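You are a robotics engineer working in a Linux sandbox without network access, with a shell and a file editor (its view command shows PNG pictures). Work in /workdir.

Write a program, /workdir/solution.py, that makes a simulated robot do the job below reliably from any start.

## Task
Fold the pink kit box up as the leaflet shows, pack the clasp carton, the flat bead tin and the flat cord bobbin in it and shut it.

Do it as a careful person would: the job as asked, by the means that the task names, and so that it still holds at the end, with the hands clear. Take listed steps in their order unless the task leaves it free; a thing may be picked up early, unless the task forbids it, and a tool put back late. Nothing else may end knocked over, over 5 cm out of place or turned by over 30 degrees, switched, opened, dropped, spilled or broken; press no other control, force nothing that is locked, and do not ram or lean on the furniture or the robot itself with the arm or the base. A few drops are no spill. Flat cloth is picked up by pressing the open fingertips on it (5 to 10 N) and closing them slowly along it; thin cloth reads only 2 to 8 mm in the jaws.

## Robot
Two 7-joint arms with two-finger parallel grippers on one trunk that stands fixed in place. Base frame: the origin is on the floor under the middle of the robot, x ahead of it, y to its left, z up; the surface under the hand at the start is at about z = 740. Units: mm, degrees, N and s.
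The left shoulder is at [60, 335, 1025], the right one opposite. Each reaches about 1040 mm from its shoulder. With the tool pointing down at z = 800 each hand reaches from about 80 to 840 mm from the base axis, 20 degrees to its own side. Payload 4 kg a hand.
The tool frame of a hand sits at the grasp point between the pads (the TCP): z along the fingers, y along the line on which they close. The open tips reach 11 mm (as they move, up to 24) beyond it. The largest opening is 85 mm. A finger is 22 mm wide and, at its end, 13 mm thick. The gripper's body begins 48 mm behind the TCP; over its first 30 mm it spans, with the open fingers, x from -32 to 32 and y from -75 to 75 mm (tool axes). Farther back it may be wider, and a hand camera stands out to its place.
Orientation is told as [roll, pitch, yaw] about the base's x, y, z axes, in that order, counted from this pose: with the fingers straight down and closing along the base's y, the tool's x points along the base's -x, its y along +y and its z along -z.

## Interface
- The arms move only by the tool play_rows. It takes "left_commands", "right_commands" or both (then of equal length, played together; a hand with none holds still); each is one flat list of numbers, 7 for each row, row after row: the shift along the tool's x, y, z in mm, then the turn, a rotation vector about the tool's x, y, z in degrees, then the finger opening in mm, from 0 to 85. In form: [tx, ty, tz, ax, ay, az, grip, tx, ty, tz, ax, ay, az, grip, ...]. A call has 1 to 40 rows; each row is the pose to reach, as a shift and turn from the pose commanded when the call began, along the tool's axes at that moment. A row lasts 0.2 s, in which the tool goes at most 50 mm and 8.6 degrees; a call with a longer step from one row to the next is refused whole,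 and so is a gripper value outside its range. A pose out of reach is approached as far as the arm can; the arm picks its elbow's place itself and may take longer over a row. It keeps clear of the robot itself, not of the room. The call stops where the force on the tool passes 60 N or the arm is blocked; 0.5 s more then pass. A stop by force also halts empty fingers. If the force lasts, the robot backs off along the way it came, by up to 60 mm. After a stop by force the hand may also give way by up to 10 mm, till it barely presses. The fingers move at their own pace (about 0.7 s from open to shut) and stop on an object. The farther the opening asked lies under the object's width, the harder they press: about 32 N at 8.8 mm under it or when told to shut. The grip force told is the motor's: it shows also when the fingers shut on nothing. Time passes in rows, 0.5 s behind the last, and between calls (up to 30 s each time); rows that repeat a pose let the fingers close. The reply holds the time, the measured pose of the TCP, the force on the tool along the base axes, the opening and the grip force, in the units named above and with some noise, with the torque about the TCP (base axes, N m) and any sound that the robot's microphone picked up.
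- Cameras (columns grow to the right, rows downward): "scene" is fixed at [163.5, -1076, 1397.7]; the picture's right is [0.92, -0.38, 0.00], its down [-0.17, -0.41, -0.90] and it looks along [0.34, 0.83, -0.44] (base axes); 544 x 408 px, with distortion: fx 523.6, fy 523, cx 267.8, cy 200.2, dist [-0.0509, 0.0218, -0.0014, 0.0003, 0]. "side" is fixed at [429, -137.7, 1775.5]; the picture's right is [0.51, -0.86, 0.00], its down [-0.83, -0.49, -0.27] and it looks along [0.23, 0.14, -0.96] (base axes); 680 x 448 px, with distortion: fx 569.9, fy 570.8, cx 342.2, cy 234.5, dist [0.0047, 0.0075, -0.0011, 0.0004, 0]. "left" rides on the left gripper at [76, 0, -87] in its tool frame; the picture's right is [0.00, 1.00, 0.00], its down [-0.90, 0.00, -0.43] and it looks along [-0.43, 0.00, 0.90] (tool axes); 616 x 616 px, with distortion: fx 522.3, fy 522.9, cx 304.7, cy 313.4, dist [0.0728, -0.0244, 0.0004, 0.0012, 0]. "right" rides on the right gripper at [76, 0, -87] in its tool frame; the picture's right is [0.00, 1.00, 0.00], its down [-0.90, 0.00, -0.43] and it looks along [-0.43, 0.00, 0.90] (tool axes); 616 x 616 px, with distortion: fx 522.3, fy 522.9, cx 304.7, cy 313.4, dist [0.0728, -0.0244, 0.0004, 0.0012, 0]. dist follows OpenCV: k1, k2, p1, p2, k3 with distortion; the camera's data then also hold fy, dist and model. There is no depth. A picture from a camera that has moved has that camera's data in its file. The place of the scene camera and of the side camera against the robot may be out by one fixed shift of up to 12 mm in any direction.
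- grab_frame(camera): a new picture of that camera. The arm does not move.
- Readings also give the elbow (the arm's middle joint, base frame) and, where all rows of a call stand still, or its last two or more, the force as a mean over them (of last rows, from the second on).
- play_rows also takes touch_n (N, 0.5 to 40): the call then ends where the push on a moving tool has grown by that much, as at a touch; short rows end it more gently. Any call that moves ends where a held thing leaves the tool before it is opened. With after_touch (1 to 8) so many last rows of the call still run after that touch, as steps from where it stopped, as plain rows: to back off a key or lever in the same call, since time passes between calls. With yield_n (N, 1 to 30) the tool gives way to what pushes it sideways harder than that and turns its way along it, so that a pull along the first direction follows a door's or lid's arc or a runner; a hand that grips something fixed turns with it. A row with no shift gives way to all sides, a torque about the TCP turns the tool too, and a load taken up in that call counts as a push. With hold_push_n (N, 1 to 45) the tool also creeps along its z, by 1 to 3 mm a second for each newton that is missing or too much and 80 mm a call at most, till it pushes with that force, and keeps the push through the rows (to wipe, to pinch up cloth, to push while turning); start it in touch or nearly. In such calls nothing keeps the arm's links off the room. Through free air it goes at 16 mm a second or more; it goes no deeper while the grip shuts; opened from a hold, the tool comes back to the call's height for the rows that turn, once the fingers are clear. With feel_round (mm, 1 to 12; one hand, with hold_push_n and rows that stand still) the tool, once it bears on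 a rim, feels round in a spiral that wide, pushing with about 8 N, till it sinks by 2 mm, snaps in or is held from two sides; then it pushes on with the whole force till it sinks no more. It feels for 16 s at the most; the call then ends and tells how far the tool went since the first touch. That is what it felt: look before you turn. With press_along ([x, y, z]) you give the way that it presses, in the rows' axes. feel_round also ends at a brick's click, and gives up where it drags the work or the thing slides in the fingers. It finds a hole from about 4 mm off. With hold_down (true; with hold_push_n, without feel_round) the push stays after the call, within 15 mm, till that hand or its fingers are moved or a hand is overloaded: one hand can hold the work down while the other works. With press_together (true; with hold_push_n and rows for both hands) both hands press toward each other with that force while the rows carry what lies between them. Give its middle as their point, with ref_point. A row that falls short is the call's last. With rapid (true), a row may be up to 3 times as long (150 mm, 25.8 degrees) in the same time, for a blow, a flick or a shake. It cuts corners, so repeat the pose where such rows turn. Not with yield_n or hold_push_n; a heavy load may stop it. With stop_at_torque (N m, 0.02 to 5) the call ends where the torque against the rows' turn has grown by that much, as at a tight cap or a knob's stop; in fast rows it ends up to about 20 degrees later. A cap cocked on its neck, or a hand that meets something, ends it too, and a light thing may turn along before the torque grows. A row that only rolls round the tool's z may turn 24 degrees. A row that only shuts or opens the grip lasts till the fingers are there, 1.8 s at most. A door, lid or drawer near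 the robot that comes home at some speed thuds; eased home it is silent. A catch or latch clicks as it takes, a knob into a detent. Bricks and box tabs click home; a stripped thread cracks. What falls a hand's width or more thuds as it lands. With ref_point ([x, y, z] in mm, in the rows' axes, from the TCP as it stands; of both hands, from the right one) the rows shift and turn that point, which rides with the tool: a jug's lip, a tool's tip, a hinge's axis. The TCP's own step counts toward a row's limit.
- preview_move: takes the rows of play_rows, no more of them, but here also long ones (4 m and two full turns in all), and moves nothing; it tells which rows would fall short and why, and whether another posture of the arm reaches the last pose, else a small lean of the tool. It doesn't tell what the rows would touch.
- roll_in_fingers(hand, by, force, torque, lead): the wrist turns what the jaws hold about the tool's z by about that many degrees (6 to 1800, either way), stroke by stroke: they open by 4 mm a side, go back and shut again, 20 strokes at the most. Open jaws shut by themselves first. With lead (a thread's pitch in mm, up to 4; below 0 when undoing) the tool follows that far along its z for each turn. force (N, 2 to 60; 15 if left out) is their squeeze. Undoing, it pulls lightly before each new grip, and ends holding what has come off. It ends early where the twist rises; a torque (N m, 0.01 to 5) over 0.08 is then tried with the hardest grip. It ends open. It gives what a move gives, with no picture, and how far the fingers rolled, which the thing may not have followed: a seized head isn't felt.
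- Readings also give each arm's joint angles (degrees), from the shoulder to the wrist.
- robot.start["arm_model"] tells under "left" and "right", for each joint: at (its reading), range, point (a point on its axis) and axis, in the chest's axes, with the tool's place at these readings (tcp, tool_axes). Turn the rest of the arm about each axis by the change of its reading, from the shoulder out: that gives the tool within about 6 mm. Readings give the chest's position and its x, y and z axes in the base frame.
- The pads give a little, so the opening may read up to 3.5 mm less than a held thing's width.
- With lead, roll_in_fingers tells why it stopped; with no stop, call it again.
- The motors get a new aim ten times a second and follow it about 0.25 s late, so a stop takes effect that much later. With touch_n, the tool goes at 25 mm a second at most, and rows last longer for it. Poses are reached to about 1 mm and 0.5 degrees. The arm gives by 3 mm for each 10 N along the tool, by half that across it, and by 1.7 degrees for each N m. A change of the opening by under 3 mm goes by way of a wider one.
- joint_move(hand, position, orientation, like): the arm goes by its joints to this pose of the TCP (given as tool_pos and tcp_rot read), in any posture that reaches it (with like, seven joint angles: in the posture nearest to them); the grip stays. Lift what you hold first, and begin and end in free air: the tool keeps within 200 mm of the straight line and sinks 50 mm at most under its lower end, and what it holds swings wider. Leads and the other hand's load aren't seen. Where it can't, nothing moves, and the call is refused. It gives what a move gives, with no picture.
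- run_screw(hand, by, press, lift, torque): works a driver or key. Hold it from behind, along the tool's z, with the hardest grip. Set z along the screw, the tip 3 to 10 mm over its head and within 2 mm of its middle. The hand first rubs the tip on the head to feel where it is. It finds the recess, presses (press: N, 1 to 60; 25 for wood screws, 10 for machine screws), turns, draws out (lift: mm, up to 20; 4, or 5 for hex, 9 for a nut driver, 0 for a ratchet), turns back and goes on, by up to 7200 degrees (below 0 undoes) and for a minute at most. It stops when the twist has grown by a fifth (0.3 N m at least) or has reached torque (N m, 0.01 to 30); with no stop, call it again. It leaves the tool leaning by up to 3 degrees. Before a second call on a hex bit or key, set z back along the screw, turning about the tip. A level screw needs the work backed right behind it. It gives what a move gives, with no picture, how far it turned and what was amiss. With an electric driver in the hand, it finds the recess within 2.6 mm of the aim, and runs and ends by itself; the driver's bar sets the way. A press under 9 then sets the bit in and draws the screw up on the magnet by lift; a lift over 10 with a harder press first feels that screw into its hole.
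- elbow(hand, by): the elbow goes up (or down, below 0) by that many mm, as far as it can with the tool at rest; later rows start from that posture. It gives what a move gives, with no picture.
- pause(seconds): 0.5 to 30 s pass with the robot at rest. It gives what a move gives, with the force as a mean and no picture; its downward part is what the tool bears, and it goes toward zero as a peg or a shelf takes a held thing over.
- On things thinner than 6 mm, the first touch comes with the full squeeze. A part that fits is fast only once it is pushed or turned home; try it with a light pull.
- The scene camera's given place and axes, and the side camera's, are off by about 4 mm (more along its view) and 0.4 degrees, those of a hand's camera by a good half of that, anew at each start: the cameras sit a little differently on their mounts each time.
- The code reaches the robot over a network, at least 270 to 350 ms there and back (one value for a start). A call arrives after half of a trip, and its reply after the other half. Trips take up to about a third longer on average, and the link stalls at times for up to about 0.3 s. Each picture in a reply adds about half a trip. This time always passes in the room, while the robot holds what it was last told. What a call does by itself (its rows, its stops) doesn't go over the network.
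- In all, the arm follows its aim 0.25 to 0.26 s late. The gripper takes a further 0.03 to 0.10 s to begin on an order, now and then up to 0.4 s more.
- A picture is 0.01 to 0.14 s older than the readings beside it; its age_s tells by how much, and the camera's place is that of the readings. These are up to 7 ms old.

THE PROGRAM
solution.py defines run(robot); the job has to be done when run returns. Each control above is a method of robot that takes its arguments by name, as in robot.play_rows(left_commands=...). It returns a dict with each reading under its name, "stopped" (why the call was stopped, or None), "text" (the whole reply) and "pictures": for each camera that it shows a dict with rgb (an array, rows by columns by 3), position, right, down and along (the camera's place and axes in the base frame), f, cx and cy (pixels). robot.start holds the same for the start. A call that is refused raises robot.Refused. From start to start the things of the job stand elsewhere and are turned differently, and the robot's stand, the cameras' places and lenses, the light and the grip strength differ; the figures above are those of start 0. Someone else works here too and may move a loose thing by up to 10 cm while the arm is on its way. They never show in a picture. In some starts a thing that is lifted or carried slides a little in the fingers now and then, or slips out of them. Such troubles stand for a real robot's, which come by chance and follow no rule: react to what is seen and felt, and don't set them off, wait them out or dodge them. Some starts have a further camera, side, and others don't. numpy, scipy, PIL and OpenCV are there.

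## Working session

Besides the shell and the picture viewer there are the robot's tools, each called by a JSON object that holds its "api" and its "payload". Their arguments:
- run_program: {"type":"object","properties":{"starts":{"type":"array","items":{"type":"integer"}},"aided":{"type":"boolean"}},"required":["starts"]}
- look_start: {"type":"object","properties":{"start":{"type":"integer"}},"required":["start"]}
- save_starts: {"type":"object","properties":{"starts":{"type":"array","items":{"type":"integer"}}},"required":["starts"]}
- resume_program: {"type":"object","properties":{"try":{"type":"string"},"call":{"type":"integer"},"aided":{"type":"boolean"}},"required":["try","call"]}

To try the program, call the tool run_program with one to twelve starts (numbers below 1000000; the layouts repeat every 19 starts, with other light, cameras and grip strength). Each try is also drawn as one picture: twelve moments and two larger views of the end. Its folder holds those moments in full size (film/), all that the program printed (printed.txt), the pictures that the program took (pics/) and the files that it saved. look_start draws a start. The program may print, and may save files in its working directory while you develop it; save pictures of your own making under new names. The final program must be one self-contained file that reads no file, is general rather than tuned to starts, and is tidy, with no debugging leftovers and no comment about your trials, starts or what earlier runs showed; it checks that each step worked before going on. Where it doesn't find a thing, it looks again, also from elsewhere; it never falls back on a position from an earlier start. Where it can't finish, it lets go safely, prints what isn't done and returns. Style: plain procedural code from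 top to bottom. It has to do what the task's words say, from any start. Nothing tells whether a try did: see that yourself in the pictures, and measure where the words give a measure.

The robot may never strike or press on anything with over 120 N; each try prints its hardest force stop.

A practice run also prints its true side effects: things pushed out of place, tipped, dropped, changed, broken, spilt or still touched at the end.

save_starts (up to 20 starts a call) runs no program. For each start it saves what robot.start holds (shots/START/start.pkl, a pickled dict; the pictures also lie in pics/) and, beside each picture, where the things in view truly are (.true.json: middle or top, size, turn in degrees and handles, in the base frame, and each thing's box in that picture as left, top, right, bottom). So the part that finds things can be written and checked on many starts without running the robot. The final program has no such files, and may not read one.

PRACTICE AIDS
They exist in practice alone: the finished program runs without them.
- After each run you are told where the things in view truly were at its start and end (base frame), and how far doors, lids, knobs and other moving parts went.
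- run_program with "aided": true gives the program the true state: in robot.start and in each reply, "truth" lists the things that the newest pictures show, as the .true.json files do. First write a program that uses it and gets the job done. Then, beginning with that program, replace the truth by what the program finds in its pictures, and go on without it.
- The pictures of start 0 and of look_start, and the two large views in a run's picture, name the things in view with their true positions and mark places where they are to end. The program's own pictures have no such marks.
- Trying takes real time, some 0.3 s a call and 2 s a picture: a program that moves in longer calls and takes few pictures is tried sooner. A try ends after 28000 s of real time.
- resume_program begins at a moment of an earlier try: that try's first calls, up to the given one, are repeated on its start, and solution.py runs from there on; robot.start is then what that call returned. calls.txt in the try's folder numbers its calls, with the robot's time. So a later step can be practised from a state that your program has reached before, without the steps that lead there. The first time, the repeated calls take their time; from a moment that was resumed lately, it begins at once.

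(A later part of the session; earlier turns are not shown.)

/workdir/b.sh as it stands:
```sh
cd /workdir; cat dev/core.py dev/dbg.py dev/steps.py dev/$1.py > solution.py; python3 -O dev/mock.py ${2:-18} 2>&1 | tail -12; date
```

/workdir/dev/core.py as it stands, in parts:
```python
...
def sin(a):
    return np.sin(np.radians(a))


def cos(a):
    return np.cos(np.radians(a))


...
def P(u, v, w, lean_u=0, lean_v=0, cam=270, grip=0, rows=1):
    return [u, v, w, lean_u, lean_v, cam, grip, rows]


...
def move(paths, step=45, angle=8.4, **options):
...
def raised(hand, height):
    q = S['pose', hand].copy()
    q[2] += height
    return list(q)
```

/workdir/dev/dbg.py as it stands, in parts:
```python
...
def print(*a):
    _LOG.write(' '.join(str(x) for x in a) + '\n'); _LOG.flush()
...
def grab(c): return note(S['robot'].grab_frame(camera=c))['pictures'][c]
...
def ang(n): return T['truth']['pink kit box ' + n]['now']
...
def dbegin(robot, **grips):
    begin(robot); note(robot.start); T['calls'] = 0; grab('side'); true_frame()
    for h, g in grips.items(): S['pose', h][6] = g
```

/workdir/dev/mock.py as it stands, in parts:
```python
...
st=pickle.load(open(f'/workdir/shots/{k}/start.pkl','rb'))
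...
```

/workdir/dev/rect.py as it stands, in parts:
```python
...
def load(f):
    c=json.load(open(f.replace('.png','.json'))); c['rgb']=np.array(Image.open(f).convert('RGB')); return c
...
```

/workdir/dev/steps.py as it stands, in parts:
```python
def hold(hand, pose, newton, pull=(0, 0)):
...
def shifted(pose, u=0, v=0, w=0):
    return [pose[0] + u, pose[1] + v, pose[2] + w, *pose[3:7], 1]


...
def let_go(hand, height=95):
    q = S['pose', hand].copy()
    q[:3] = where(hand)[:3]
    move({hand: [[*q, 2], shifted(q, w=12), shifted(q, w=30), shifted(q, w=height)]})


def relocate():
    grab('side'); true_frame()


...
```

```bash
cd /workdir && cat dev/steps.py && cat dev/e8.py && cat dev/e9.py
```

```text
def hold(hand, pose, newton, pull=(0, 0)):
    q = np.array(pose, float)
    move({hand: [shifted(q, w=85), shifted(q, w=8), shifted(q, w=2), 1]})
    q[:3] += [0.05 * newton, -0.1 * newton, -0.33 * newton]
    for _ in range(4):
        move({hand: [q, 2]}, step=6)
        error = force(hand) - [-pull[0], -pull[1], newton]
        print('    hold', force(hand))
        if np.abs(error).max() < 2.5:
            break
        q[:3] += error / [2.2, 2.2, 3.0]
    S['grip point'] = hand, measured(hand)[0]


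def shifted(pose, u=0, v=0, w=0):
    return [pose[0] + u, pose[1] + v, pose[2] + w, *pose[3:7], 1]


def follow_holder():
    hand, before = S['grip point']
    now = measured(hand)[0]
    S['grip point'] = hand, now
    set_frame(S['origin'] + now - before, S['yaw'])


def let_go(hand, height=95):
    q = S['pose', hand].copy()
    q[:3] = where(hand)[:3]
    move({hand: [[*q, 2], shifted(q, w=12), shifted(q, w=30), shifted(q, w=height)]})


def relocate():
    grab('side'); true_frame()


def lift_edge(hand, edge, push, top, stride):
    for attempt in range(4):
        low = -1.0
        move({hand: [edge(0, -5, height=low, rows=2), 2]})
        low += np.clip(force(hand)[2] / 2.2 - where(hand)[2] - 0.8, -3, 3)
        st('  tip', hand)
        p = push + (0, -1.5, 1.5, 3)[attempt]
        move({hand: [edge(0, p, height=low, rows=4), 1]})
        st('  push', hand)
        move({hand: [edge(a, p, height=low if a < 7 else -1) for a in range(stride, top + 1, stride)]})
        st('lift1', hand)
        if np.linalg.norm(force(hand)) > 2.5:
            return
        move({hand: [edge(top, -15), edge(0, -15, height=40), edge(0, -7, height=5)]})
    assert False


def front_edge(angle, push, drop=0, height=-1.0, rows=1):
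    lean = np.interp(angle, [45, 100], [0, 35])
    r = 68.3 - push
    return P(42, -65 - r * cos(angle) - 1.5 * sin(angle), max(r * sin(angle) - drop, 0) + height, lean, 0, 270, rows=rows)


def on_front(angle, r=56):
    return P(50, -65 - r * cos(angle) - 1.5 * sin(angle), 6.1 + r * sin(angle) - 1.5 * cos(angle), 35, 0, 270)


def raise_front(hand):
    other = OTHER[hand]
    move({hand: [P(150, -130, 150), front_edge(0, -7, height=40), front_edge(0, -7, height=5)], other: [P(120, 60, 150, 0, 0, 90, 85)]})
    hold(other, P(12, 40, 3, 0, 4, 90, 85), 32, (0, -5))
    st('F held')
    lift_edge(hand, front_edge, 7, 42, 3)
    follow_holder()
    move({hand: [front_edge(30, 4), front_edge(20, -8), front_edge(0, -8, height=1), 1]})
    st('F down')
    move({hand: [front_edge(11, 6, 12, 1, 3)] + [front_edge(a, 6, 12, 1) for a in range(14, 46, 3)]})
    st('F 45')
    assert ang('front wall') > 25
    move({hand: [front_edge(a, 3, 12, 1) for a in range(50, 91, 5)] + [on_front(a) for a in range(95, 157, 6)] + [20]})
    st('F pressed')
    move({hand: [on_front(a) for a in range(145, 60, -15)] + [P(150, -130, 120, 20)]})
    let_go(other)
    relocate(); st('F done')


def wing_edge(angle, push, height=-1.0, rows=1):
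    slant = np.degrees(np.arctan(0.376 * cos(angle)))
    r = 160 - push * 1.07
    return P(102 + 11 * sin(slant), 54 + 11 * cos(slant) + r * cos(angle), r * sin(angle) + height, 0, 0, 270 - slant, rows=rows)


def under_lid(angle, u=66):
    w = 1.5 + 195 * sin(angle) - 21 * cos(min(angle, 90)) + 8 * sin(max(angle - 90, 0))
    return P(u, 54 + 195 * cos(angle) + 9 * sin(angle), max(11, w), 60, -6 * max(cos(angle), 0), 180)


def on_back(angle, r=58, u=0, lean=0):
    return P(u, 61.5 + r * cos(angle) + 1.5 * sin(angle), 1.5 + r * sin(angle) - 1.5 * cos(angle) + 11 * sin(lean), lean, 0, 180)


FLAP = P(172, 0, 3, 15, 0, 0, 80)


def raise_back(hand):
    other = OTHER[hand]
    move({hand: [P(250, 0, 100, 10, 0, 260), wing_edge(0, -7, 60), wing_edge(0, -7, 5)], other: [P(20, 0, 100, 0, -10, 270, 85)]})
    hold(other, P(0, -12, 3, 0, -12, 270, 85), 28, (0, 3))
    st('held')
    lift_edge(hand, wing_edge, 5, 46, 2)
    move({hand: [wing_edge(a, 5) for a in (38, 30, 22)] + [wing_edge(16, -10), P(120, 256, 45, 20, -6, 200), under_lid(0, 110), 1, under_lid(0, 70), 1]}, step=20)
    st('under', hand)
    assert ang('back wall') > 6
    move({hand: [under_lid(a) for a in range(5, 101, 5)]})
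    st('100', hand)
    move({hand: [under_lid(a) for a in range(96, 25, -10)]})
    let_go(other)
    move({other: [P(172, -40, 100, 10, 0, 200, 80)]})
    relocate()
    hold(other, FLAP, 30)
    st('flap')
    slide = [on_back(128, 160, 40, 30), on_back(128, 120, 20, 10), on_back(128)]
    move({hand: [under_lid(a) for a in range(30, 131, 10)] + slide + [on_back(a) for a in range(135, 156, 4)] + [25]})
    st('pressed')
    move({hand: [on_back(140), on_back(125), on_back(120, 120, 20, 10), on_back(115, 160, 40, 30)] + [under_lid(a) for a in range(110, 60, -10)] + [under_lid(70, 130), P(220, 60, 200, 30, 0, 200)]})
    relocate(); st('B done')


def at_ear(end, a, b, w, lean, grip, rows=1):
    return P(90 + a, end * (57 - b + grip / 2), w, lean, 0, 180, grip, rows)


def fold_ear(hand, end):
    move({hand: [at_ear(end, 120, -34, 70, 50, 45), at_ear(end, 70, -34, 25, 58, 45), at_ear(end, 40, -34, 16, 58, 45)]})
    move({hand: [at_ear(end, 42, -4, 16, 58, 45, 4), at_ear(end, 38, 16, 16, 58, 45, 3), at_ear(end, 20, 28, 16, 58, 45, 3)]})
    st('ear 1', hand)
    move({hand: [at_ear(end, 45, 2, 24, 62, 45, 2), at_ear(end, 48, 2, 39, 74, 45), at_ear(end, 24, 24, 39, 74, 45, 3), at_ear(end, 5, 27, 39, 74, 45, 2), at_ear(end, -6, 27, 39, 74, 45, 2), at_ear(end, -8, 27, 39, 74, 30), 1, at_ear(end, -24, 24, 39, 74, 26, 3)]})
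    st('ear 3', hand)
    move({hand: [at_ear(end, -28, 11, 39, 74, 13, 4), 12]})
    st('ear 4', hand)
    move({hand: [at_ear(end, -22, 26, 39, 74, 29, 3), at_ear(end, 10, 27, 39, 74, 29, 3), at_ear(end, 100, 20, 60, 60, 45), 1]})
    st('ear done', hand); relocate()


def flap_end(angle, push, height=-1.0, rows=1):
    r = 69.3 - push
    return P(176.7 + r * cos(angle), 0, r * sin(angle) + height, 0, 0, 0, rows=rows)


def under_flap(angle, r=None):
    r = r or np.interp(angle, [2, 20, 45, 70], [137, 125, 114, 108])
    return P(93 + r * cos(angle) + 1.5 * sin(angle) + 10, -5, 1.5 + r * sin(angle) - 1.5 * cos(angle) - 4.6 + 6 * (angle < 4), 25, 0, 0)


def inner_finger(u, w, lean, grip=0, rows=1):
    half = grip / 2 + 4
    return P(u + half * cos(lean), -5, w - half * sin(lean), lean, 0, 270, grip, rows)


def raise_side(hand):
    other = OTHER[hand]
    move({hand: [P(260, -20, 110, 0, 0, 0), flap_end(0, -7, 40), flap_end(0, -7, 5)], other: [P(100, -30, 180, 0, 0, 270, 60), P(0, -5, 150, 0, 0, 270, 60)]})
    hold(other, P(0, -5, 3, 0, 0, 270, 60), 25, (-3, 0))
    st('S held')
    lift_edge(hand, flap_end, 4.5, 48, 3)
    move({hand: [flap_end(36, 2), flap_end(24, -8), P(252, -5, 7, 25, 0, 0), 1]})
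    st('S down', hand)
    move({hand: [under_flap(a) for a in range(2, 30, 2)]})
    st('S 30', hand)
    move({hand: [under_flap(a) for a in range(30, 62, 4)]})
    st('S 60', hand)
    move({hand: [under_flap(a) for a in range(62, 99, 4)] + [12]})
    st('S 94', hand)
    move({hand: [under_flap(a) for a in range(86, 20, -10)] + [P(260, -10, 70, 20, 0, 0), 1]})
    let_go(other, 150)
    relocate(); st('S done')


def both(path, **options):
    return move({hand: path for hand in HANDS}, **options)


def roll_sides():
    both([inner_finger(215, 160, 20, 60), inner_finger(215, 95, 20, 60)])
    relocate(); st('R start')
    both([inner_finger(180, 100, 20, 60), inner_finger(140, 116, 20, 60), inner_finger(99, 120, 20, 60)], step=10)
    st('R up')
    both([inner_finger(90 - 49 * sin(a) + 4 * cos(a), 72 + 49 * cos(a) + 3 * sin(a), 20 - a / 12, 60) for a in range(0, 91, 10)], step=10)
    st('R flat')
    path = []
    for a in range(10, 71, 10):
        lean = np.interp(a, [0, 50], [12, 0])
        u, w = 86.5 - 47 * cos(a) - 1.5 * sin(a) - 4, 71 - 47 * sin(a) + 1.5 * cos(a)
        outer = np.interp(a, [0, 30], [101, 95.5])
        path.append(inner_finger(u, w, lean, (outer - u - 4) / cos(lean), 2))
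    both(path + [1])
    st('R 70')
    lock_sides()


def astride_wall(grip, w, rows=2):
    return P(min(95.5 - grip / 2, 89.7), -5, w, 0, 0, 270, grip, rows)


def lock_sides():
    for hand in HANDS:
        S['clicks'] = 0
        for attempt in range(3):
            move({hand: [astride_wall(20, 27), astride_wall(15, 26), astride_wall(3.5 - attempt, 26), 4]})
            st('pinch', hand)
            if S['reply'][hand + '_grip_width'] < 11.5:
                move({hand: [astride_wall(7, 26, 1), 3, astride_wall(7, 19), astride_wall(7, 13), 2]})
            st('lock', hand)
            if S['clicks']:
                break
        assert S['clicks']
        move({hand: [astride_wall(12, 22), astride_wall(24, 30)]})
    both([astride_wall(24, 82), astride_wall(0, 82), 2, P(89, -5, 73, 0, 0, 270), P(88.5, -5, 62, 0, 0, 270, 0, 5), 3])
    st('press top')
    both([P(89, -5, 90, 0, 0, 270, 0, 3), P(200, -40, 150, 0, 0, 270, 35)])
    relocate(); st('R done')


def at_wing(a, b, grip, rows=1):
    return P(82 + a, 65 - b + grip / 2, 122, 75, 0, 180, grip, rows)


def fold_wing(hand):
    other = OTHER[hand]
    move({hand: [P(240, 0, 170, 40, 0, 200, 45), at_wing(110, -32, 45), at_wing(48, -32, 45)], other: [P(120, -60, 170, 0, 0, 270, 60), P(0, -20, 120, 0, 0, 270, 60)]})
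    hold(other, P(0, -20, 3, 0, 0, 270, 60), 25)
    move({hand: [at_wing(48, 0, 45), at_wing(40, 24, 45), at_wing(22, 38, 45)]}, step=8)
    st('wing 1')
    move({hand: [at_wing(3, 38, 45), at_wing(-6, 37, 45), at_wing(-8, 37, 40), at_wing(-26, 30, 32), 12]}, step=8)
    st('wing 2', hand)
    move({hand: [at_wing(-10, 37, 40, 2), at_wing(25, 37, 40, 3), at_wing(110, 20, 45), P(260, 0, 170, 30, 0, 220, 45)]})
    st('wing done', hand); assert ang(hand + ' lid wing') > 40
    let_go(other, 120)
    move({other: [P(120, -70, 170, 0, 0, 270, 60), P(250, -50, 170, 0, 0, 270, 60)]})
    relocate()


def at_tuck(angle, grip, u=62, rows=1):
    return P(u, 66 - 36 * sin(angle), 174.5 + 36 * cos(angle), 90, 0, 180 + angle, grip, rows)


def crease_tuck(hand):
    other = OTHER[hand]
    move({hand: [P(240, 40, 210, 50, 0, 180, 60), at_tuck(0, 60, 170), at_tuck(0, 60), 1], other: [P(100, -70, 170, 0, -10, 270, 60)]})
    hold(other, P(0, -60, 69.5, 0, -10, 270, 60), 15)
    joints()
    move({hand: [at_tuck(0, 0, rows=4), 2]})
    st('tuck grip')
    for angles in (range(5, 31, 5), range(35, 61, 5), range(65, 101, 5)):
        move({hand: [at_tuck(a, 0) for a in angles] + [1]})
        st('tuck %d' % angles[-1], hand)
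    move({hand: [12] + [at_tuck(a, 0) for a in range(92, 55, -8)] + [at_tuck(56, 25), 2, at_tuck(56, 25, 170), P(240, 30, 260, 40, 0, 200, 44)]})
    st('tuck rest', hand); assert ang('tuck flap') > 35


def astride(v, w, grip, rows=1):
    return P(0, v - grip / 2, w, 0, 0, 180, grip, rows)


def on_lid(angle, s, grip):
    return astride(60 - (105 - s) * sin(angle) + 1.5 * cos(angle), 70.5 + (105 - s) * cos(angle) + 1.5 * sin(angle), grip)


def shut_lid(hand):
    other = OTHER[hand]
    let_go(other, 60)
    move({other: [P(200, -70, 140, 20, 0, 270, 20), P(200, -40, 140, 35, 0, 180, 20)]})
    relocate()
    move({hand: [P(150, 40, 280, 0, 0, 180, 44), astride(70, 260, 44), astride(70, 225, 44)]})
    move({hand: [astride(70, 175, 44), astride(67, 157, 44)]}, step=6)
    st('tuck down', hand)
    move({hand: [astride(66, 142, 32), astride(66, 132, 14), astride(66, 132, 6), 20]}, step=4)
    st('tuck pinch', hand)
    move({hand: [astride(66, 142, 32, 2), astride(66, 157, 44, 2), 2]})
    st('tuck open', hand)
    hold(other, P(99, -33, 72.5, 35, 0, 180, 20), 15)
    S['mark'] = 1
    st('held')
    for part in ((0, 5, 10, 15, 20, 25), (30, 35, 40, 45, 50), (53, 56, 59, 62), (65, 68, 71, 74)):
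        move({hand: [on_lid(a, np.interp(a, [0, 20, 56, 74], [18, 27, 45, 52]), np.interp(a, [0, 20, 56, 74], [44, 44, 48, 56])) for a in part] + [1]}, step=6)
        st('lid %d' % part[-1], hand)
    move({hand: [on_lid(76, 50, 70), 1] + [on_lid(a, 46, 70) for a in range(78, 95, 2)] + [25]})
    st('lid shut', hand)
    move({hand: [raised(hand, 10), raised(hand, 20), raised(hand, 40), raised(hand, 60), 3]}, step=5)
    st('lid free', hand)
    let_go(other, 60)
    move({hand: [raised(hand, 60), P(250, 0, 200, 0, 0, 180, 70)], other: [P(250, -30, 200, 0, 0, 180, 20)]})
    relocate(); st('end')


def run(robot):
    dbegin(robot)
    raise_front('left')
    raise_back('left')
    move({'left': [P(200, -130, 120, 20, 0, 220, 45)]})
    fold_ear('left', -1)
    fold_ear('left', 1)
    let_go('right')
    move({'left': [P(250, 0, 120, 15, 0, 90, 80)], 'right': [P(250, -60, 120, 30, 0, 150, 45)]})
    relocate()
    hold('left', FLAP, 30)
    fold_ear('right', -1)
    fold_ear('right', 1)
    let_go('left')
    move({'right': [P(250, -40, 150, 0, 0, 250)], 'left': [P(220, -40, 150, 0, 0, 250, 60)]})
    relocate(); st('ears done')
    grab('scene')
    raise_side('right')
    move({'left': [P(240, -20, 160)], 'right': [P(240, -20, 160)]})
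    raise_side('left')
    move({'left': [P(240, -20, 160)], 'right': [P(240, -20, 160)]})
    roll_sides()
    grab('scene')
    fold_wing('left')
    fold_wing('right')
    crease_tuck('right')
    shut_lid('right')
    grab('scene')


def run(robot):
    dbegin(robot, right=26, left=26)
    lock_sides()
    fold_wing('left')
    fold_wing('right')
    grab('scene')
    crease_tuck('right')
    shut_lid('right')
    grab('scene')
```

View /workdir/pics/leaf.png

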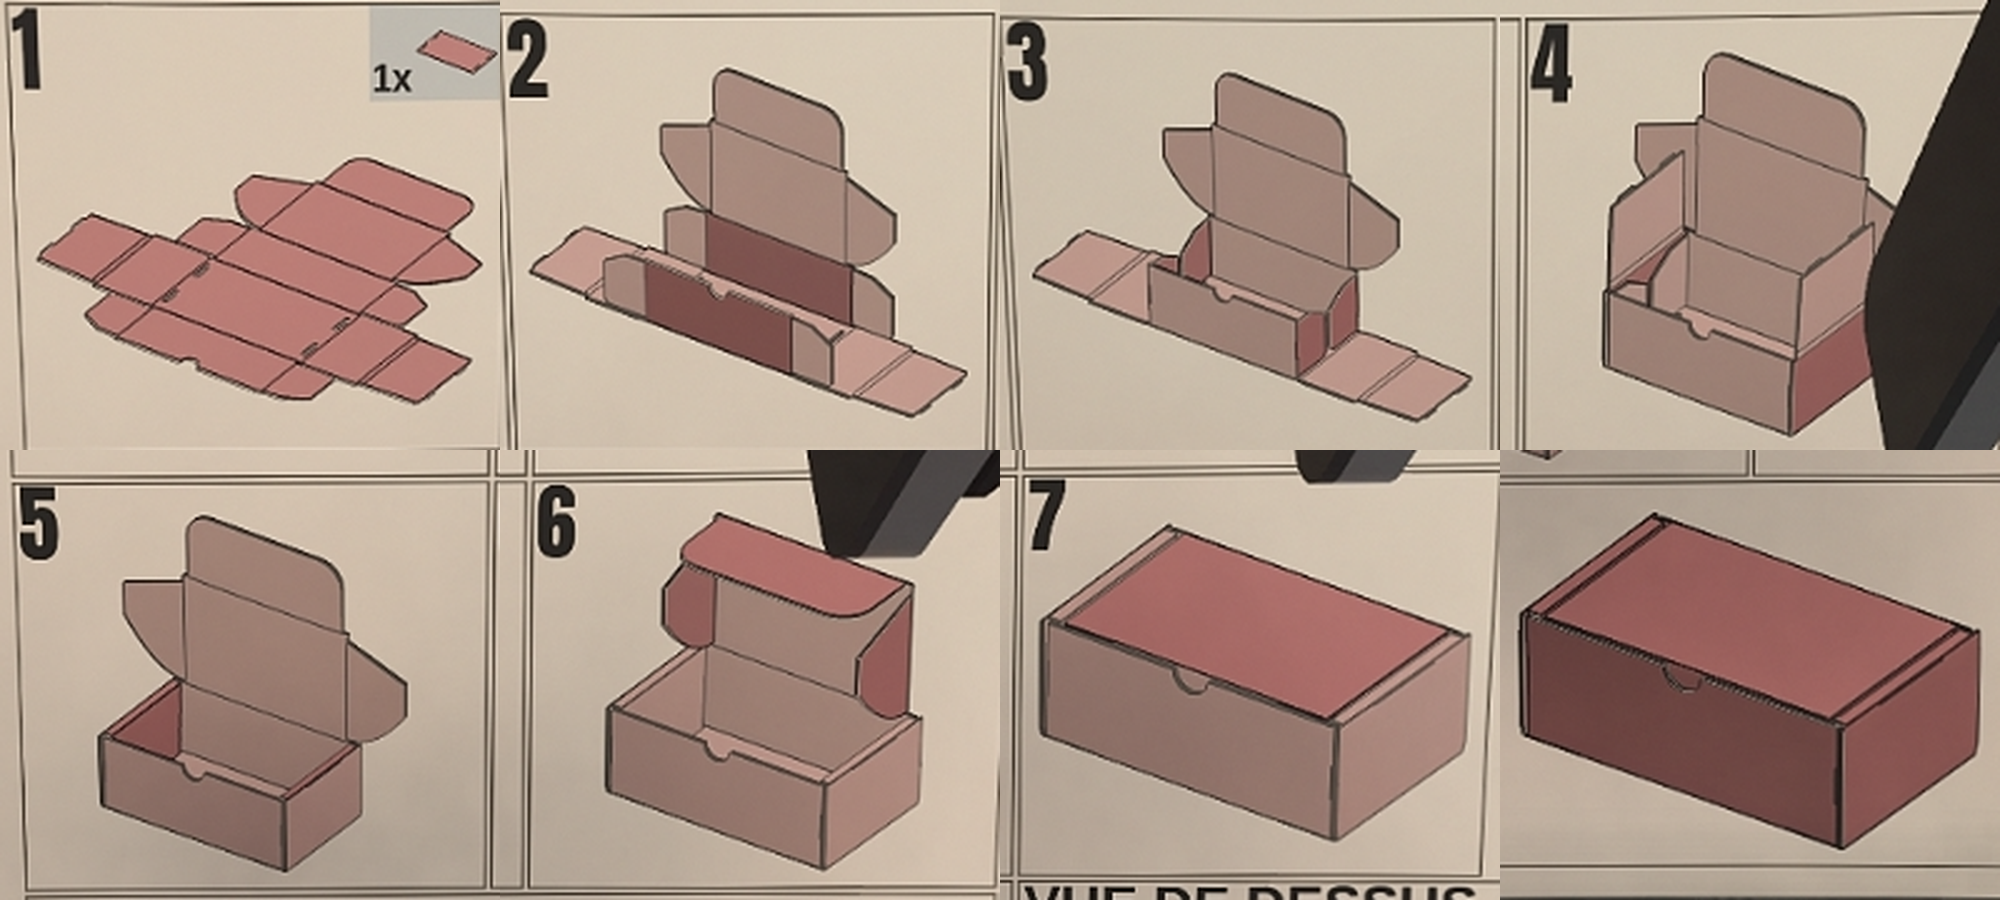

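```bash
cd /workdir && cat runs/035_start18/log.txt | grep -v "    hold" | cut -c1-220; tail -n +100 runs/035_start18/calls.txt | cut -c1-100; ls runs/035_start18 runs/035_start18/pics; python3 -c "
import json
d=json.load(open('shots/18/pics/000_scene.true.json'))
for t in d['things']: print(t)
"
```

```text
pinch #2 t324 | l [89.8 -4.6 27.2] F[-2  1  4] g9.2 | bw=84 fw=84 lfe=90 liw=109 low=90 lwt=71 rfe=89 riw=70 row=89 rwt=90 box [0 0 2] 0 t0
    !! heard: click, click
lock #3 t327 | l [89.  -4.5 25.6] F[ 3 -4 26] g9.6 | liw=100 lwt=80 box [1 0 1] 0 t0
pinch #5 t332 | r [89.5 -5.5 26.7] F[-2  0  4] g9.1 | riw=110 rwt=70 box [-1  0  2] 0 t0
    !! heard: click, click
lock #6 t335 | r [89.1 -5.3 24.9] F[ 4 -5 26] g9.6 | riw=100 rwt=80 box [-1  0  1] 0 t0
press top #8 t341 | l [88.4 -5.  71.4] F[ 5 -3 19] | r [87.6 -4.9 71.7] F[ 3 -3 21] | lfe=91 liw=92 lwt=88 rfe=91 riw=93 rwt=87 box [-1 -4  1] 0 t0
R done #10 t343 | l [201.9 -36.7 151.3] F[0 0 0] g34.8 | r [199.3 -36.8 151.7] F[-1  0  0] g34.9 | lfe=89 rfe=89 box [0 0 1] 0 t0
wing 1 #17 t360 | l [105.2  48.6 121.9] F[0 1 0] g45.0 | r [ -0.7 -20.1   1.9] F[ 1  0 24] g62.3 | llw=65 box [ 0 -1  1] 0 t0
wing 2 #18 t366 | l [ 56.3  50.2 121.8] F[2 0 0] g32.4 | llw=134 box [ 0 -1  1] 0 t0
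wing done #19 t370 | l [259.7  -0.9 170.1] F[0 0 1] g44.5 |  box [ 0 -1  1] 0 t0
wing 1 #29 t391 | l [ -0.  -21.4   1.9] F[ 2 -2 23] g62.0 | r [105.   49.5 121.9] F[1 1 0] g44.3 | bw=86 rlw=64 box [0 0 1] 0 t0
wing 2 #30 t396 | r [ 57.3  49.9 121.4] F[ 1 -1  0] g31.7 | rlw=133 box [0 0 1] 0 t0
wing done #31 t400 | r [260.5  -0.1 168.8] F[ 0  1 -1] g45.1 |  box [0 0 1] 0 t0
   J l [ 30  44 -38  98  47  50  87] el [ 312  193 1330] r [-50  99 -85  94   6  47  96] el [ 317 -656  964]
tuck grip #40 t417 | l [  0.7 -62.4  69. ] F[ 1 -1 13] g60.6 | r [ 62.5  66.8 209.2] F[ 0 -2  0] g3.0 | rlw=74 tf=4 box [0 0 2] 0 t1
tuck 30 #41 t419 | r [ 62.4  48.6 204.8] F[ 0 -3 -1] g3.0 | tf=32 box [0 1 2] 0 t0
tuck 60 #42 t421 | r [ 62.3  36.2 192.1] F[ 2 -1  1] g3.0 | tf=62 box [0 1 2] 0 t0
tuck 100 #43 t424 | r [ 63.   30.7 174.1] F[ 0 -4 14] g3.0 | lid=24 lwt=90 riw=89 rwt=91 tf=73 box [-3 50  9] 3 t7
tuck rest #44 t431 | r [240.4  30.8 260.2] F[0 1 0] g44.0 | lid=10 liw=89 rlw=72 box [ 1 21  1] -13 t0
tuck down #49 t444 | r [  0.   45.8 162.5] F[ 2 -3 11] g44.9 | bw=84 lbe=89 lid=24 llw=73 tf=109 box [0 0 3] 0 t1
tuck pinch #50 t451 | r [  0.5  64.2 132. ] F[1 0 3] g8.8 | lid=11 tf=172 box [0 1 6] 0 t5
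tuck open #51 t453 | r [  0.7  44.8 156.2] F[1 0 0] g43.8 | tf=110 box [ 0 11  1] 0 t0
held #55 t460 | l [ 99.9 -33.1  66.6] F[ 2  1 15] g20.6 | r [  0.6  44.8 156.3] F[-1 -1  0] g43.8 |  box [ 0 12  1] 0 t0
lid 25 #56 t464 | r [  2.7  11.3 141.3] F[3 3 4] g45.2 | lid=21 tf=113 box [4 0 2] -7 t0
lid 50 #57 t468 | r [  2.7  -3.5 118.1] F[ 6  6 12] g49.8 | bw=89 llw=72 lwt=92 tf=138 box [  8 -25   1] -19 t0
lid 62 #58 t470 | r [  1.5  -3.7 109.8] F[ 6 10 18] g53.9 | rlw=70 rwt=92 tf=140 box [  8 -25   1] -19 t0
lid 74 #59 t472 | r [  1.4  -5.1 101.2] F[ 6 12 24] g59.6 | bw=91 llw=70 tf=136 box [  8 -25   1] -19 t0
    !! stopped in row 10 (right hand): the force on the tool passed its limit at 62 N (the readings are from after the stop); the commanded pose is now the measured one
lid shut #60 t474 | r [  1.5 -14.6 104.8] F[2 0 6] g70.9 | lid=18 liw=86 lwt=94 rlw=68 tf=126 box [  9 -30   1] -20 t0
lid free #61 t478 | r [  0.7 -14.  163.1] F[0 0 0] g70.1 | lid=9 rwt=95 tf=101 box [ 10 -24   2] -9 t0
end #64 t483 | l [260.1 -45.9 202.7] F[ 0 -1 -1] g20.1 | r [232.9  62.8 198.5] F[0 1 0] g70.1 | riw=86 box [0 0 2] 0 t0
100 274.3 s play_rows
101 278.4 s play_rows
102 280.5 s play_rows
103 284.2 s play_rows
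104 286.6 s play_rows
105 292.3 s play_rows
106 295.1 s play_rows
107 296.7 s play_rows
108 298.5 s play_rows
109 298.8 s grab_frame
110 306.6 s play_rows
111 308.6 s play_rows
112 309.0 s grab_frame
113 312.9 s play_rows
114 315.8 s play_rows
115 318.4 s play_rows
116 319.6 s play_rows
117 319.9 s grab_frame
118 323.6 s play_rows
119 326.9 s play_rows
120 328.6 s play_rows
121 331.9 s play_rows
122 335.2 s play_rows
123 336.8 s play_rows
124 340.7 s play_rows
125 343.0 s play_rows
126 343.4 s grab_frame
127 348.5 s play_rows
128 350.4 s play_rows
129 352.1 s play_rows
130 354.1 s play_rows
131 355.6 s play_rows
132 357.0 s play_rows
133 360.3 s play_rows
134 366.2 s play_rows
135 370.1 s play_rows
136 371.7 s play_rows
137 373.3 s play_rows
138 375.7 s play_rows
139 376.1 s grab_frame
140 380.5 s play_rows
141 382.3 s play_rows
142 384.5 s play_rows
143 385.9 s play_rows
144 387.4 s play_rows
145 390.7 s play_rows
146 395.8 s play_rows
147 399.7 s play_rows
148 401.4 s play_rows
149 402.9 s play_rows
150 405.2 s play_rows
151 405.6 s grab_frame
152 406.1 s grab_frame
153 410.1 s play_rows
154 412.3 s play_rows
155 414.0 s play_rows
156 416.6 s play_rows
157 418.9 s play_rows
158 421.1 s play_rows
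159 423.8 s play_rows
160 430.8 s play_rows
161 432.7 s play_rows
162 436.9 s play_rows
163 437.3 s grab_frame
164 440.9 s play_rows
165 444.4 s play_rows
166 451.2 s play_rows
167 453.4 s play_rows
168 455.7 s play_rows
169 457.3 s play_rows
170 458.8 s play_rows
171 460.3 s play_rows
172 464.2 s play_rows
173 467.8 s play_rows
174 469.6 s play_rows
175 471.6 s play_rows
176 474.3 s play_rows
177 478.2 s play_rows
178 480.1 s play_rows
179 482.8 s play_rows
180 483.1 s grab_frame
181 483.6 s grab_frame
runs/035_start18:
calls.txt
film
film.png
log.txt
pics
printed.txt
solution.py

runs/035_start18/pics:
153_side.json
153_side.png
163_side.json
163_side.png
178_side.json
178_side.png
191_side.json
191_side.png
192_scene.json
192_scene.png
204_side.json
204_side.png
223_side.json
223_side.png
224_scene.json
224_scene.png
{'name': 'pink kit box', 'centre': [464.0, -50.0, 741.0], 'size': [186.0, 108.0, 3.0], 'yaw': -88.0, 'tilt': 0, 'foot_top_z': [740.0, 743.0], 'box': [167, 264, 266, 305]}
{'name': 'clasp carton', 'centre': [706.0, -337.0, 748.0], 'size': [56.0, 38.0, 16.0], 'yaw': 125.0, 'tilt': 0, 'foot_top_z': [740.0, 756.0], 'box': [412, 293, 454, 317]}
{'name': 'pink kit box inside', 'top': [468.0, -49.0, 743.0], 'size': [142.0, 81.0], 'yaw': -88.0}
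{'name': 'flat bead tin', 'centre': [619.0, -238.0, 748.0], 'size': [50.0, 50.0, 16.0], 'yaw': -6.0, 'tilt': 0, 'foot_top_z': [740.0, 756.0], 'box': [333, 286, 364, 306]}
{'name': 'flat cord bobbin', 'centre': [652.0, 243.0, 748.0], 'size': [50.0, 50.0, 16.0], 'yaw': 74.0, 'tilt': 0, 'foot_top_z': [740.0, 756.0], 'box': [227, 228, 247, 239]}
{'name': 'pink kit box left inner wall', 'centre': [455.0, 153.0, 741.0], 'handles': [[454.0, 180.0, 741.0]], 'moves': 'turns', 'axis': [1.0, 0.04, 0.0], 'pivot': [456.0, 119.0, 741.0], 'now': 0.0, 'shut_open': [90.0, 0.0], 'box': [146, 248, 201, 263]}
{'name': 'pink kit box left wall top', 'centre': [457.0, 116.0, 741.0], 'moves': 'turns', 'axis': [1.0, 0.04, 0.0], 'pivot': [457.0, 113.0, 741.0], 'now': 0.0, 'shut_open': [90.0, 0.0], 'box': [155, 255, 202, 263]}
{'name': 'pink kit box left outer wall', 'centre': [458.0, 78.0, 741.0], 'moves': 'turns', 'axis': [1.0, 0.04, 0.0], 'pivot': [460.0, 44.0, 741.0], 'now': -0.0, 'shut_open': [90.0, 0.0], 'box': [155, 255, 218, 273]}
{'name': 'pink kit box left back ear', 'centre': [546.0, 68.0, 741.0], 'handles': [[541.0, 86.0, 741.0]], 'moves': 'turns', 'axis': [1.0, 0.04, 0.0], 'pivot': [549.0, 44.0, 741.0], 'now': 0.0, 'shut_open': [90.0, 0.0], 'box': [211, 254, 248, 264]}
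{'name': 'pink kit box left lid wing', 'centre': [634.0, 65.0, 741.0], 'handles': [[643.0, 92.0, 741.0]], 'moves': 'turns', 'axis': [1.0, 0.04, 0.0], 'pivot': [634.0, 40.0, 741.0], 'now': 0.0, 'shut_open': [90.0, 0.0], 'box': [249, 248, 289, 260]}
{'name': 'pink kit box left front ear', 'centre': [372.0, 60.0, 741.0], 'handles': [[375.0, 79.0, 741.0]], 'moves': 'turns', 'axis': [1.0, 0.04, 0.0], 'pivot': [371.0, 36.0, 741.0], 'now': -0.0, 'shut_open': [90.0, 0.0], 'box': [130, 267, 165, 279]}
{'name': 'pink kit box right inner wall', 'centre': [472.0, -253.0, 741.0], 'handles': [[473.0, -279.0, 741.0]], 'moves': 'turns', 'axis': [-1.0, -0.04, 0.0], 'pivot': [471.0, -219.0, 741.0], 'now': 0.0, 'shut_open': [90.0, 0.0], 'box': [233, 306, 316, 338]}
{'name': 'pink kit box right wall top', 'centre': [471.0, -215.0, 741.0], 'moves': 'turns', 'axis': [-1.0, -0.04, 0.0], 'pivot': [471.0, -212.0, 741.0], 'now': 0.0, 'shut_open': [90.0, 0.0], 'box': [232, 304, 291, 321]}
{'name': 'pink kit box right outer wall', 'centre': [469.0, -178.0, 741.0], 'moves': 'turns', 'axis': [-1.0, -0.04, 0.0], 'pivot': [468.0, -143.0, 741.0], 'now': -0.0, 'shut_open': [90.0, 0.0], 'box': [209, 291, 291, 320]}
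{'name': 'pink kit box back wall', 'centre': [552.0, -46.0, 741.0], 'moves': 'turns', 'axis': [0.04, -1.0, 0.0], 'pivot': [518.0, -47.0, 741.0], 'now': -0.0, 'shut_open': [90.0, 0.0], 'box': [220, 259, 300, 291]}
{'name': 'pink kit box right front ear', 'centre': [381.0, -167.0, 741.0], 'handles': [[386.0, -185.0, 741.0]], 'moves': 'turns', 'axis': [-1.0, -0.04, 0.0], 'pivot': [378.0, -143.0, 741.0], 'now': -0.0, 'shut_open': [90.0, 0.0], 'box': [169, 303, 220, 322]}
```

```bash
cd /workdir && python3 - <<'E'
s=open('dev/steps.py').read()
i=s.index('def at_wing')
s=s[:i]+'''RIM = P(99, -15, 70, 25, 0, 0, 50)


def hold_rim(hand):
    move({hand: [P(200, -30, 160, 20, 0, 0, 50)]})
    hold(hand, RIM, 18)
    st('rim', hand)


def at_wing(a, b, grip, rows=1):
    return P(82 + a, 65 - b + grip / 2, 122, 75, 0, 180, grip, rows)


def fold_wing(hand):
    move({hand: [P(240, 0, 170, 40, 0, 200, 45), at_wing(110, -32, 45), at_wing(48, -32, 45)]})
    move({hand: [at_wing(48, 0, 45), at_wing(40, 24, 45), at_wing(22, 38, 45), at_wing(3, 38, 45), at_wing(-6, 37, 45), at_wing(-8, 37, 40), at_wing(-26, 30, 32)]}, step=8)
    st('wing 2', hand)
    move({hand: [at_wing(-26, 20, 22, 2), at_wing(-26, 10, 11.5, 3), 8]})
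    st('wing 3', hand)
    move({hand: [at_wing(-26, 30, 32, 3), at_wing(-10, 37, 40, 2), at_wing(25, 37, 40, 3), at_wing(110, 20, 45), P(240, 0, 190, 30, 0, 180, 45)]})
    relocate(); st('wing done', hand); print(ang(hand + ' lid wing')); assert ang(hand + ' lid wing') > 80


def at_tuck(angle, grip, u=62, rows=1):
    return P(u, 69 - 36 * sin(angle), 174.5 + 36 * cos(angle), 90, 0, 180 + angle, grip, rows)


def astride(v, w, grip, rows=1):
    return P(30, v + grip / 2, w, 0, 0, 180, grip, rows)


def crease_tuck(hand):
    move({hand: [P(240, 40, 210, 50, 0, 180, 60), at_tuck(0, 60, 170), at_tuck(0, 60), 1]})
    move({hand: [at_tuck(0, 0, rows=4), 2]})
    st('tuck grip')
    for angles in (range(5, 61, 5), range(65, 86, 5), range(90, 111, 5)):
        move({hand: [at_tuck(a, 0) for a in angles] + [1]})
        st('tuck %d' % angles[-1], hand)
    move({hand: [5] + [at_tuck(a, 0) for a in range(102, 55, -8)] + [at_tuck(58, 25), 2, at_tuck(58, 25, 170), P(200, 50, 280, 40, 0, 200, 60), astride(43, 260, 60)]})
    relocate(); st('tuck rest', hand); assert ang('tuck flap') > 45
    move({hand: [astride(43, 210, 60), astride(43, 203, 60), astride(38, 188, 60, 2), astride(36, 176, 60, 2), astride(37, 165, 50, 2)]})
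    st('tuck down', hand)
    move({hand: [astride(42, 155, 36, 2), astride(52, 146, 22, 2), astride(61, 140, 10, 2), astride(64, 139, 5, 2), 8]})
    st('tuck pinch', hand)
    move({hand: [astride(52, 146, 22, 2), astride(37, 165, 50, 3), astride(36, 190, 60, 2), astride(36, 230, 60), P(200, 30, 240, 20, 0, 180, 45)]})
    relocate(); st('tuck open', hand); assert ang('tuck flap') > 85


def on_lid(angle, reach, grip, lean=0):
    hinge = np.interp(angle, [0, 30], [61, 57])
    v, w = hinge - reach * sin(angle) + 1.5 * cos(angle), 70.3 + reach * cos(angle) + 1.5 * sin(angle)
    return P(30, v - grip / 2 * cos(lean), w + grip / 2 * sin(lean), 0, lean, 180, grip)


def shut_lid(hand):
    move({hand: [P(150, 40, 240, 0, 0, 180, 80), shifted(on_lid(-6, 75, 80), v=5, w=70), shifted(on_lid(-6, 75, 80), v=5)]})
    move({hand: [on_lid(a, 75, 80) for a in range(-5, 31, 5)] + [1]})
    st('lid 30', hand); assert ang('lid') > 25
    move({hand: [on_lid(35, 74, 72, -5), on_lid(40, 72, 60, -10), on_lid(45, 70, 50, -13), on_lid(48, 70, 44, -15), 2]})
    st('lid 48', hand)
    move({hand: [on_lid(a, 70, 44, 33 - a) for a in range(51, 58, 3)] + [on_lid(a, 70, 44, -24) for a in (60, 63, 66)] + [1]})
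    st('lid 66', hand)
    move({hand: [on_lid(66, 70, 50, -12), on_lid(66, 70, 62, 0), on_lid(66, 72, 70, 0)] + [on_lid(a, 74, 70) for a in range(70, 87, 4)] + [1]})
    st('lid 86', hand)
    move({hand: [on_lid(a, 74, 70) for a in range(88, 97, 2)] + [10]})
    st('lid shut', hand)
    grab('scene')
    move({hand: [raised(hand, 10), raised(hand, 20), 3]}, step=5)
    st('lid free', hand)
    move({hand: [raised(hand, 20), raised(hand, 60), 3]}, step=5)
    st('lid free', hand)
'''
open('dev/steps.py','w').write(s)
open('dev/e9.py','w').write('''

def run(robot):
    dbegin(robot, right=35, left=35)
    move({'left': [P(220, -40, 170, 0, 0, 180, 50), P(220, -40, 170, 0, 0, 0, 50)]})
    hold_rim('left')
    crease_tuck('right')
    fold_wing('right')
    let_go('left', 60)
    move({'left': [P(220, -30, 170, 20, 0, 0, 45), P(240, -20, 170, 20, 0, 180, 45)], 'right': [P(220, -30, 170, 20, 0, 0, 50)]})
    relocate()
    hold_rim('right')
    fold_wing('left')
    shut_lid('left')
    let_go('right', 60)
    move({'left': [P(250, 0, 200, 0, 0, 180, 70)], 'right': [P(250, -30, 200, 0, 0, 0, 50)]})
    relocate(); st('end')
    grab('scene')
''')
E
cat dev/mock.py; sh b.sh e9
```

```text
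"""dry run: python3 -O dev/mock.py START  (ideal kinematics, checks row limits and wrist reach)"""
import sys, pickle, json, runpy, os, numpy as np
from scipy.spatial.transform import Rotation as Rt
k=sys.argv[1] if len(sys.argv)>1 else '18'
st=pickle.load(open(f'/workdir/shots/{k}/start.pkl','rb'))
import glob
truth=json.load(open(glob.glob(f'/workdir/shots/{k}/**/*side.true.json',recursive=True)[0]))['things']
D=np.diag([-1.,1,-1])
class Robot:
    class Refused(Exception): pass
    def __init__(s):
        s.start=dict(st,truth=truth); s.r=dict(s.start,stopped=None,text='',time=0.); s.n=0
        s.p={h:(np.array(st[h+'_tool_pos']),Rt.from_euler('xyz',st[h+'_tcp_rot'],degrees=True).as_matrix()@D) for h in('left','right')}
    def play_rows(s,**kw):
        s.n+=1; far=0
        for h in s.p:
            if h+'_commands' in kw:
                rows=np.array(kw[h+'_commands']).reshape(-1,7); p,R=s.p[h]; last=(p,R)
                if not(0<len(rows)<=40 and rows[:,6].min()>=0 and rows[:,6].max()<=85): raise Exception('rows')
                for r in rows:
                    q=(p+R@r[:3],R@Rt.from_rotvec(r[3:6],degrees=True).as_matrix())
                    if np.linalg.norm(q[0]-last[0])>50 or np.degrees(Rt.from_matrix(q[1]@last[1].T).magnitude())>8.6: raise Exception('step')
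                    last=q; far=max(far,np.linalg.norm(q[0]-310*q[1][:,2]-[60,335 if h=='left' else -335,1025]))
                s.p[h]=last; s.r[h+'_tool_pos']=list(last[0]); s.r[h+'_tcp_rot']=list(Rt.from_matrix(last[1]@D).as_euler('xyz',degrees=True)); s.r[h+'_grip_width']=rows[-1,6]
                s.r[h+'_ft_force']=[0,0,30.]
        if far>730: print('call',s.n,'wrist',round(far),sys._getframe(2).f_code.co_name,sys._getframe(2).f_lineno)
        s.r['time']+=len(rows)*.2+.85
        return dict(s.r)
    def grab_frame(s,camera): return dict(s.r)
    def pause(s,seconds): s.r['time']+=seconds; return dict(s.r)
os.chdir('/tmp'); r=Robot(); runpy.run_path('/workdir/solution.py')['run'](r); print('ok',r.n,'calls',round(r.r['time']),'s')
    os.chdir('/tmp'); r=Robot(); runpy.run_path('/workdir/solution.py')['run'](r); print('ok',r.n,'calls',round(r.r['time']),'s')
                                 ~~~~~~~~~~~~~~~~~~~~~~~~~~~~~~~~~~~~~~~~~~~~~^^^
  File "/workdir/solution.py", line 489, in run
    fold_wing('right')
    ~~~~~~~~~^^^^^^^^^
  File "/workdir/solution.py", line 431, in fold_wing
    relocate(); st('wing done', hand); print(ang(hand + ' lid wing')); assert ang(hand + ' lid wing') > 80
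                                             ~~~^^^^^^^^^^^^^^^^^^^^
  File "/workdir/solution.py", line 174, in ang
    def ang(n): return T['truth']['pink kit box ' + n]['now']
                       ~~~~~~~~~~^^^^^^^^^^^^^^^^^^^^^
KeyError: 'pink kit box right lid wing'
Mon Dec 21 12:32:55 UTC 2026
```

```bash
cd /workdir && sed -i "s/def ang(n): return T\['truth'\]\['pink kit box ' + n\]\['now'\]/def ang(n): return T['truth'].get('pink kit box ' + n, {'now': 999})['now']/" dev/dbg.py && sh b.sh e9
```

```text
ok 42 calls 124 s
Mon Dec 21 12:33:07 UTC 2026
```

{"api": "resume_program", "payload": {"try": "runs/035_start18", "call": 126, "aided": true}}

```text
start 18: the program crashed; ended at 413 s after 23 calls; force stops 0; side effects: kit mailer left side is still touched; picture: runs/036_start18/film.png
truly, at the start (base frame, mm): pink kit box middle [464.0, -50.0, 741.0], turned -88.0 degrees; clasp carton middle [706.0, -337.0, 748.0], turned 125.0 degrees; pink kit box inside top [468.0, -49.0, 743.0], turned -88.0 degrees; flat bead tin middle [619.0, -238.0, 748.0], turned -6.0 degrees; flat cord bobbin middle [652.0, 243.0, 748.0], turned 74.0 degrees; pink kit box left inner wall middle [455.0, 153.0, 741.0], turned to 0.0 degrees (shut 90.0, open 0.0); pink kit box left wall top middle [457.0, 116.0, 741.0], turned to 0.0 degrees (shut 90.0, open 0.0); pink kit box left outer wall middle [458.0, 78.0, 741.0], turned to -0.0 degrees (shut 90.0, open 0.0); pink kit box left back ear middle [546.0, 68.0, 741.0], turned to 0.0 degrees (shut 90.0, open 0.0); pink kit box left lid wing middle [634.0, 65.0, 741.0], turned to 0.0 degrees (shut 90.0, open 0.0); pink kit box left front ear middle [372.0, 60.0, 741.0], turned to -0.0 degrees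 (shut 90.0, open 0.0); pink kit box right inner wall middle [472.0, -253.0, 741.0], turned to 0.0 degrees (shut 90.0, open 0.0); pink kit box right wall top middle [471.0, -215.0, 741.0], turned to 0.0 degrees (shut 90.0, open 0.0); pink kit box right outer wall middle [469.0, -178.0, 741.0], turned to -0.0 degrees (shut 90.0, open 0.0); pink kit box back wall middle [552.0, -46.0, 741.0], turned to -0.0 degrees (shut 90.0, open 0.0); pink kit box right front ear middle [381.0, -167.0, 741.0], turned to -0.0 degrees (shut 90.0, open 0.0)
truly, at the end (base frame, mm): pink kit box middle [468.0, -57.0, 742.0], turned -95.0 degrees; clasp carton middle [706.0, -337.0, 748.0], turned 125.0 degrees; pink kit box inside top [472.0, -57.0, 743.0], turned -95.0 degrees; flat bead tin middle [619.0, -238.0, 748.0], turned -6.0 degrees; flat cord bobbin middle [652.0, 243.0, 748.0], turned 74.0 degrees; pink kit box left wall top middle [476.0, 33.0, 811.0], turned to 82.2 degrees (shut 90.0, open 0.0); pink kit box left front ear middle [442.0, 36.0, 777.0], turned to 89.5 degrees (shut 90.0, open 0.0); pink kit box left outer wall middle [476.0, 36.0, 776.0], turned to 89.6 degrees (shut 90.0, open 0.0); pink kit box left inner wall middle [475.0, 29.0, 778.0], turned to 97.2 degrees (shut 90.0, open 0.0); pink kit box left lid wing middle [526.0, 46.0, 863.0], turned to 1.0 degrees (shut 90.0, open 0.0); pink kit box front wall middle [410.0, -52.0, 775.0], turned to 83.6 degrees (shut 90.0, open 0.0); pink kit box lid middle [518.0, -61.0, 863.0], turned to 1.6 degrees (shut 90.0, open 0.0); pink kit box tuck flap middle [485.0, -58.0, 910.0], turned to 97.2 degrees (shut 90.0, open 0.0); pink kit box back wall middle [521.0, -61.0, 776.0], turned to 91.1 degrees (shut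 90.0, open 0.0); pink kit box right lid wing middle [494.0, -162.0, 862.0], turned to 37.0 degrees (shut 90.0, open 0.0); pink kit box right wall top middle [460.0, -147.0, 811.0], turned to 87.9 degrees (shut 90.0, open 0.0)
truly, parts that move: pink kit box left inner wall turns from 90 (shut) to 0 (open) degrees: 0 at the start, 0 to 109.4 on the way, 97.2 at the end; pink kit box left wall top turns from 90 (shut) to 0 (open) degrees: 0 at the start, 0 to 90.2 on the way, 82.2 at the end; pink kit box left outer wall turns from 90 (shut) to 0 (open) degrees: -0 at the start, -0 to 90.5 on the way, 89.6 at the end; pink kit box left back ear turns from 90 (shut) to 0 (open) degrees: 0 at the start, 0 to 0 on the way, 0 at the end; pink kit box left lid wing turns from 90 (shut) to 0 (open) degrees: 0 at the start, 0 to 1.1 on the way, 1 at the end; pink kit box left front ear turns from 90 (shut) to 0 (open) degrees: -0 at the start, -0 to 91.1 on the way, 89.5 at the end; pink kit box right inner wall turns from 90 (shut) to 0 (open) degrees: 0 at the start, 0 to 109.6 on the way, 91.5 at the end; pink kit box right wall top turns from 90 (shut) to 0 (open) degrees: 0 at the start, 0 to 90.1 on the way, 87.9 at the end
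Traceback (most recent call last):
  File "solution.py", line 489, in run
    fold_wing('right')
    ~~~~~~~~~^^^^^^^^^
  File "solution.py", line 431, in fold_wing
    relocate(); st('wing done', hand); print(ang(hand + ' lid wing')); assert ang(hand + ' lid wing') > 80
                                                                              ^^^^^^^^^^^^^^^^^^^^^^^^^^^^
AssertionError
```

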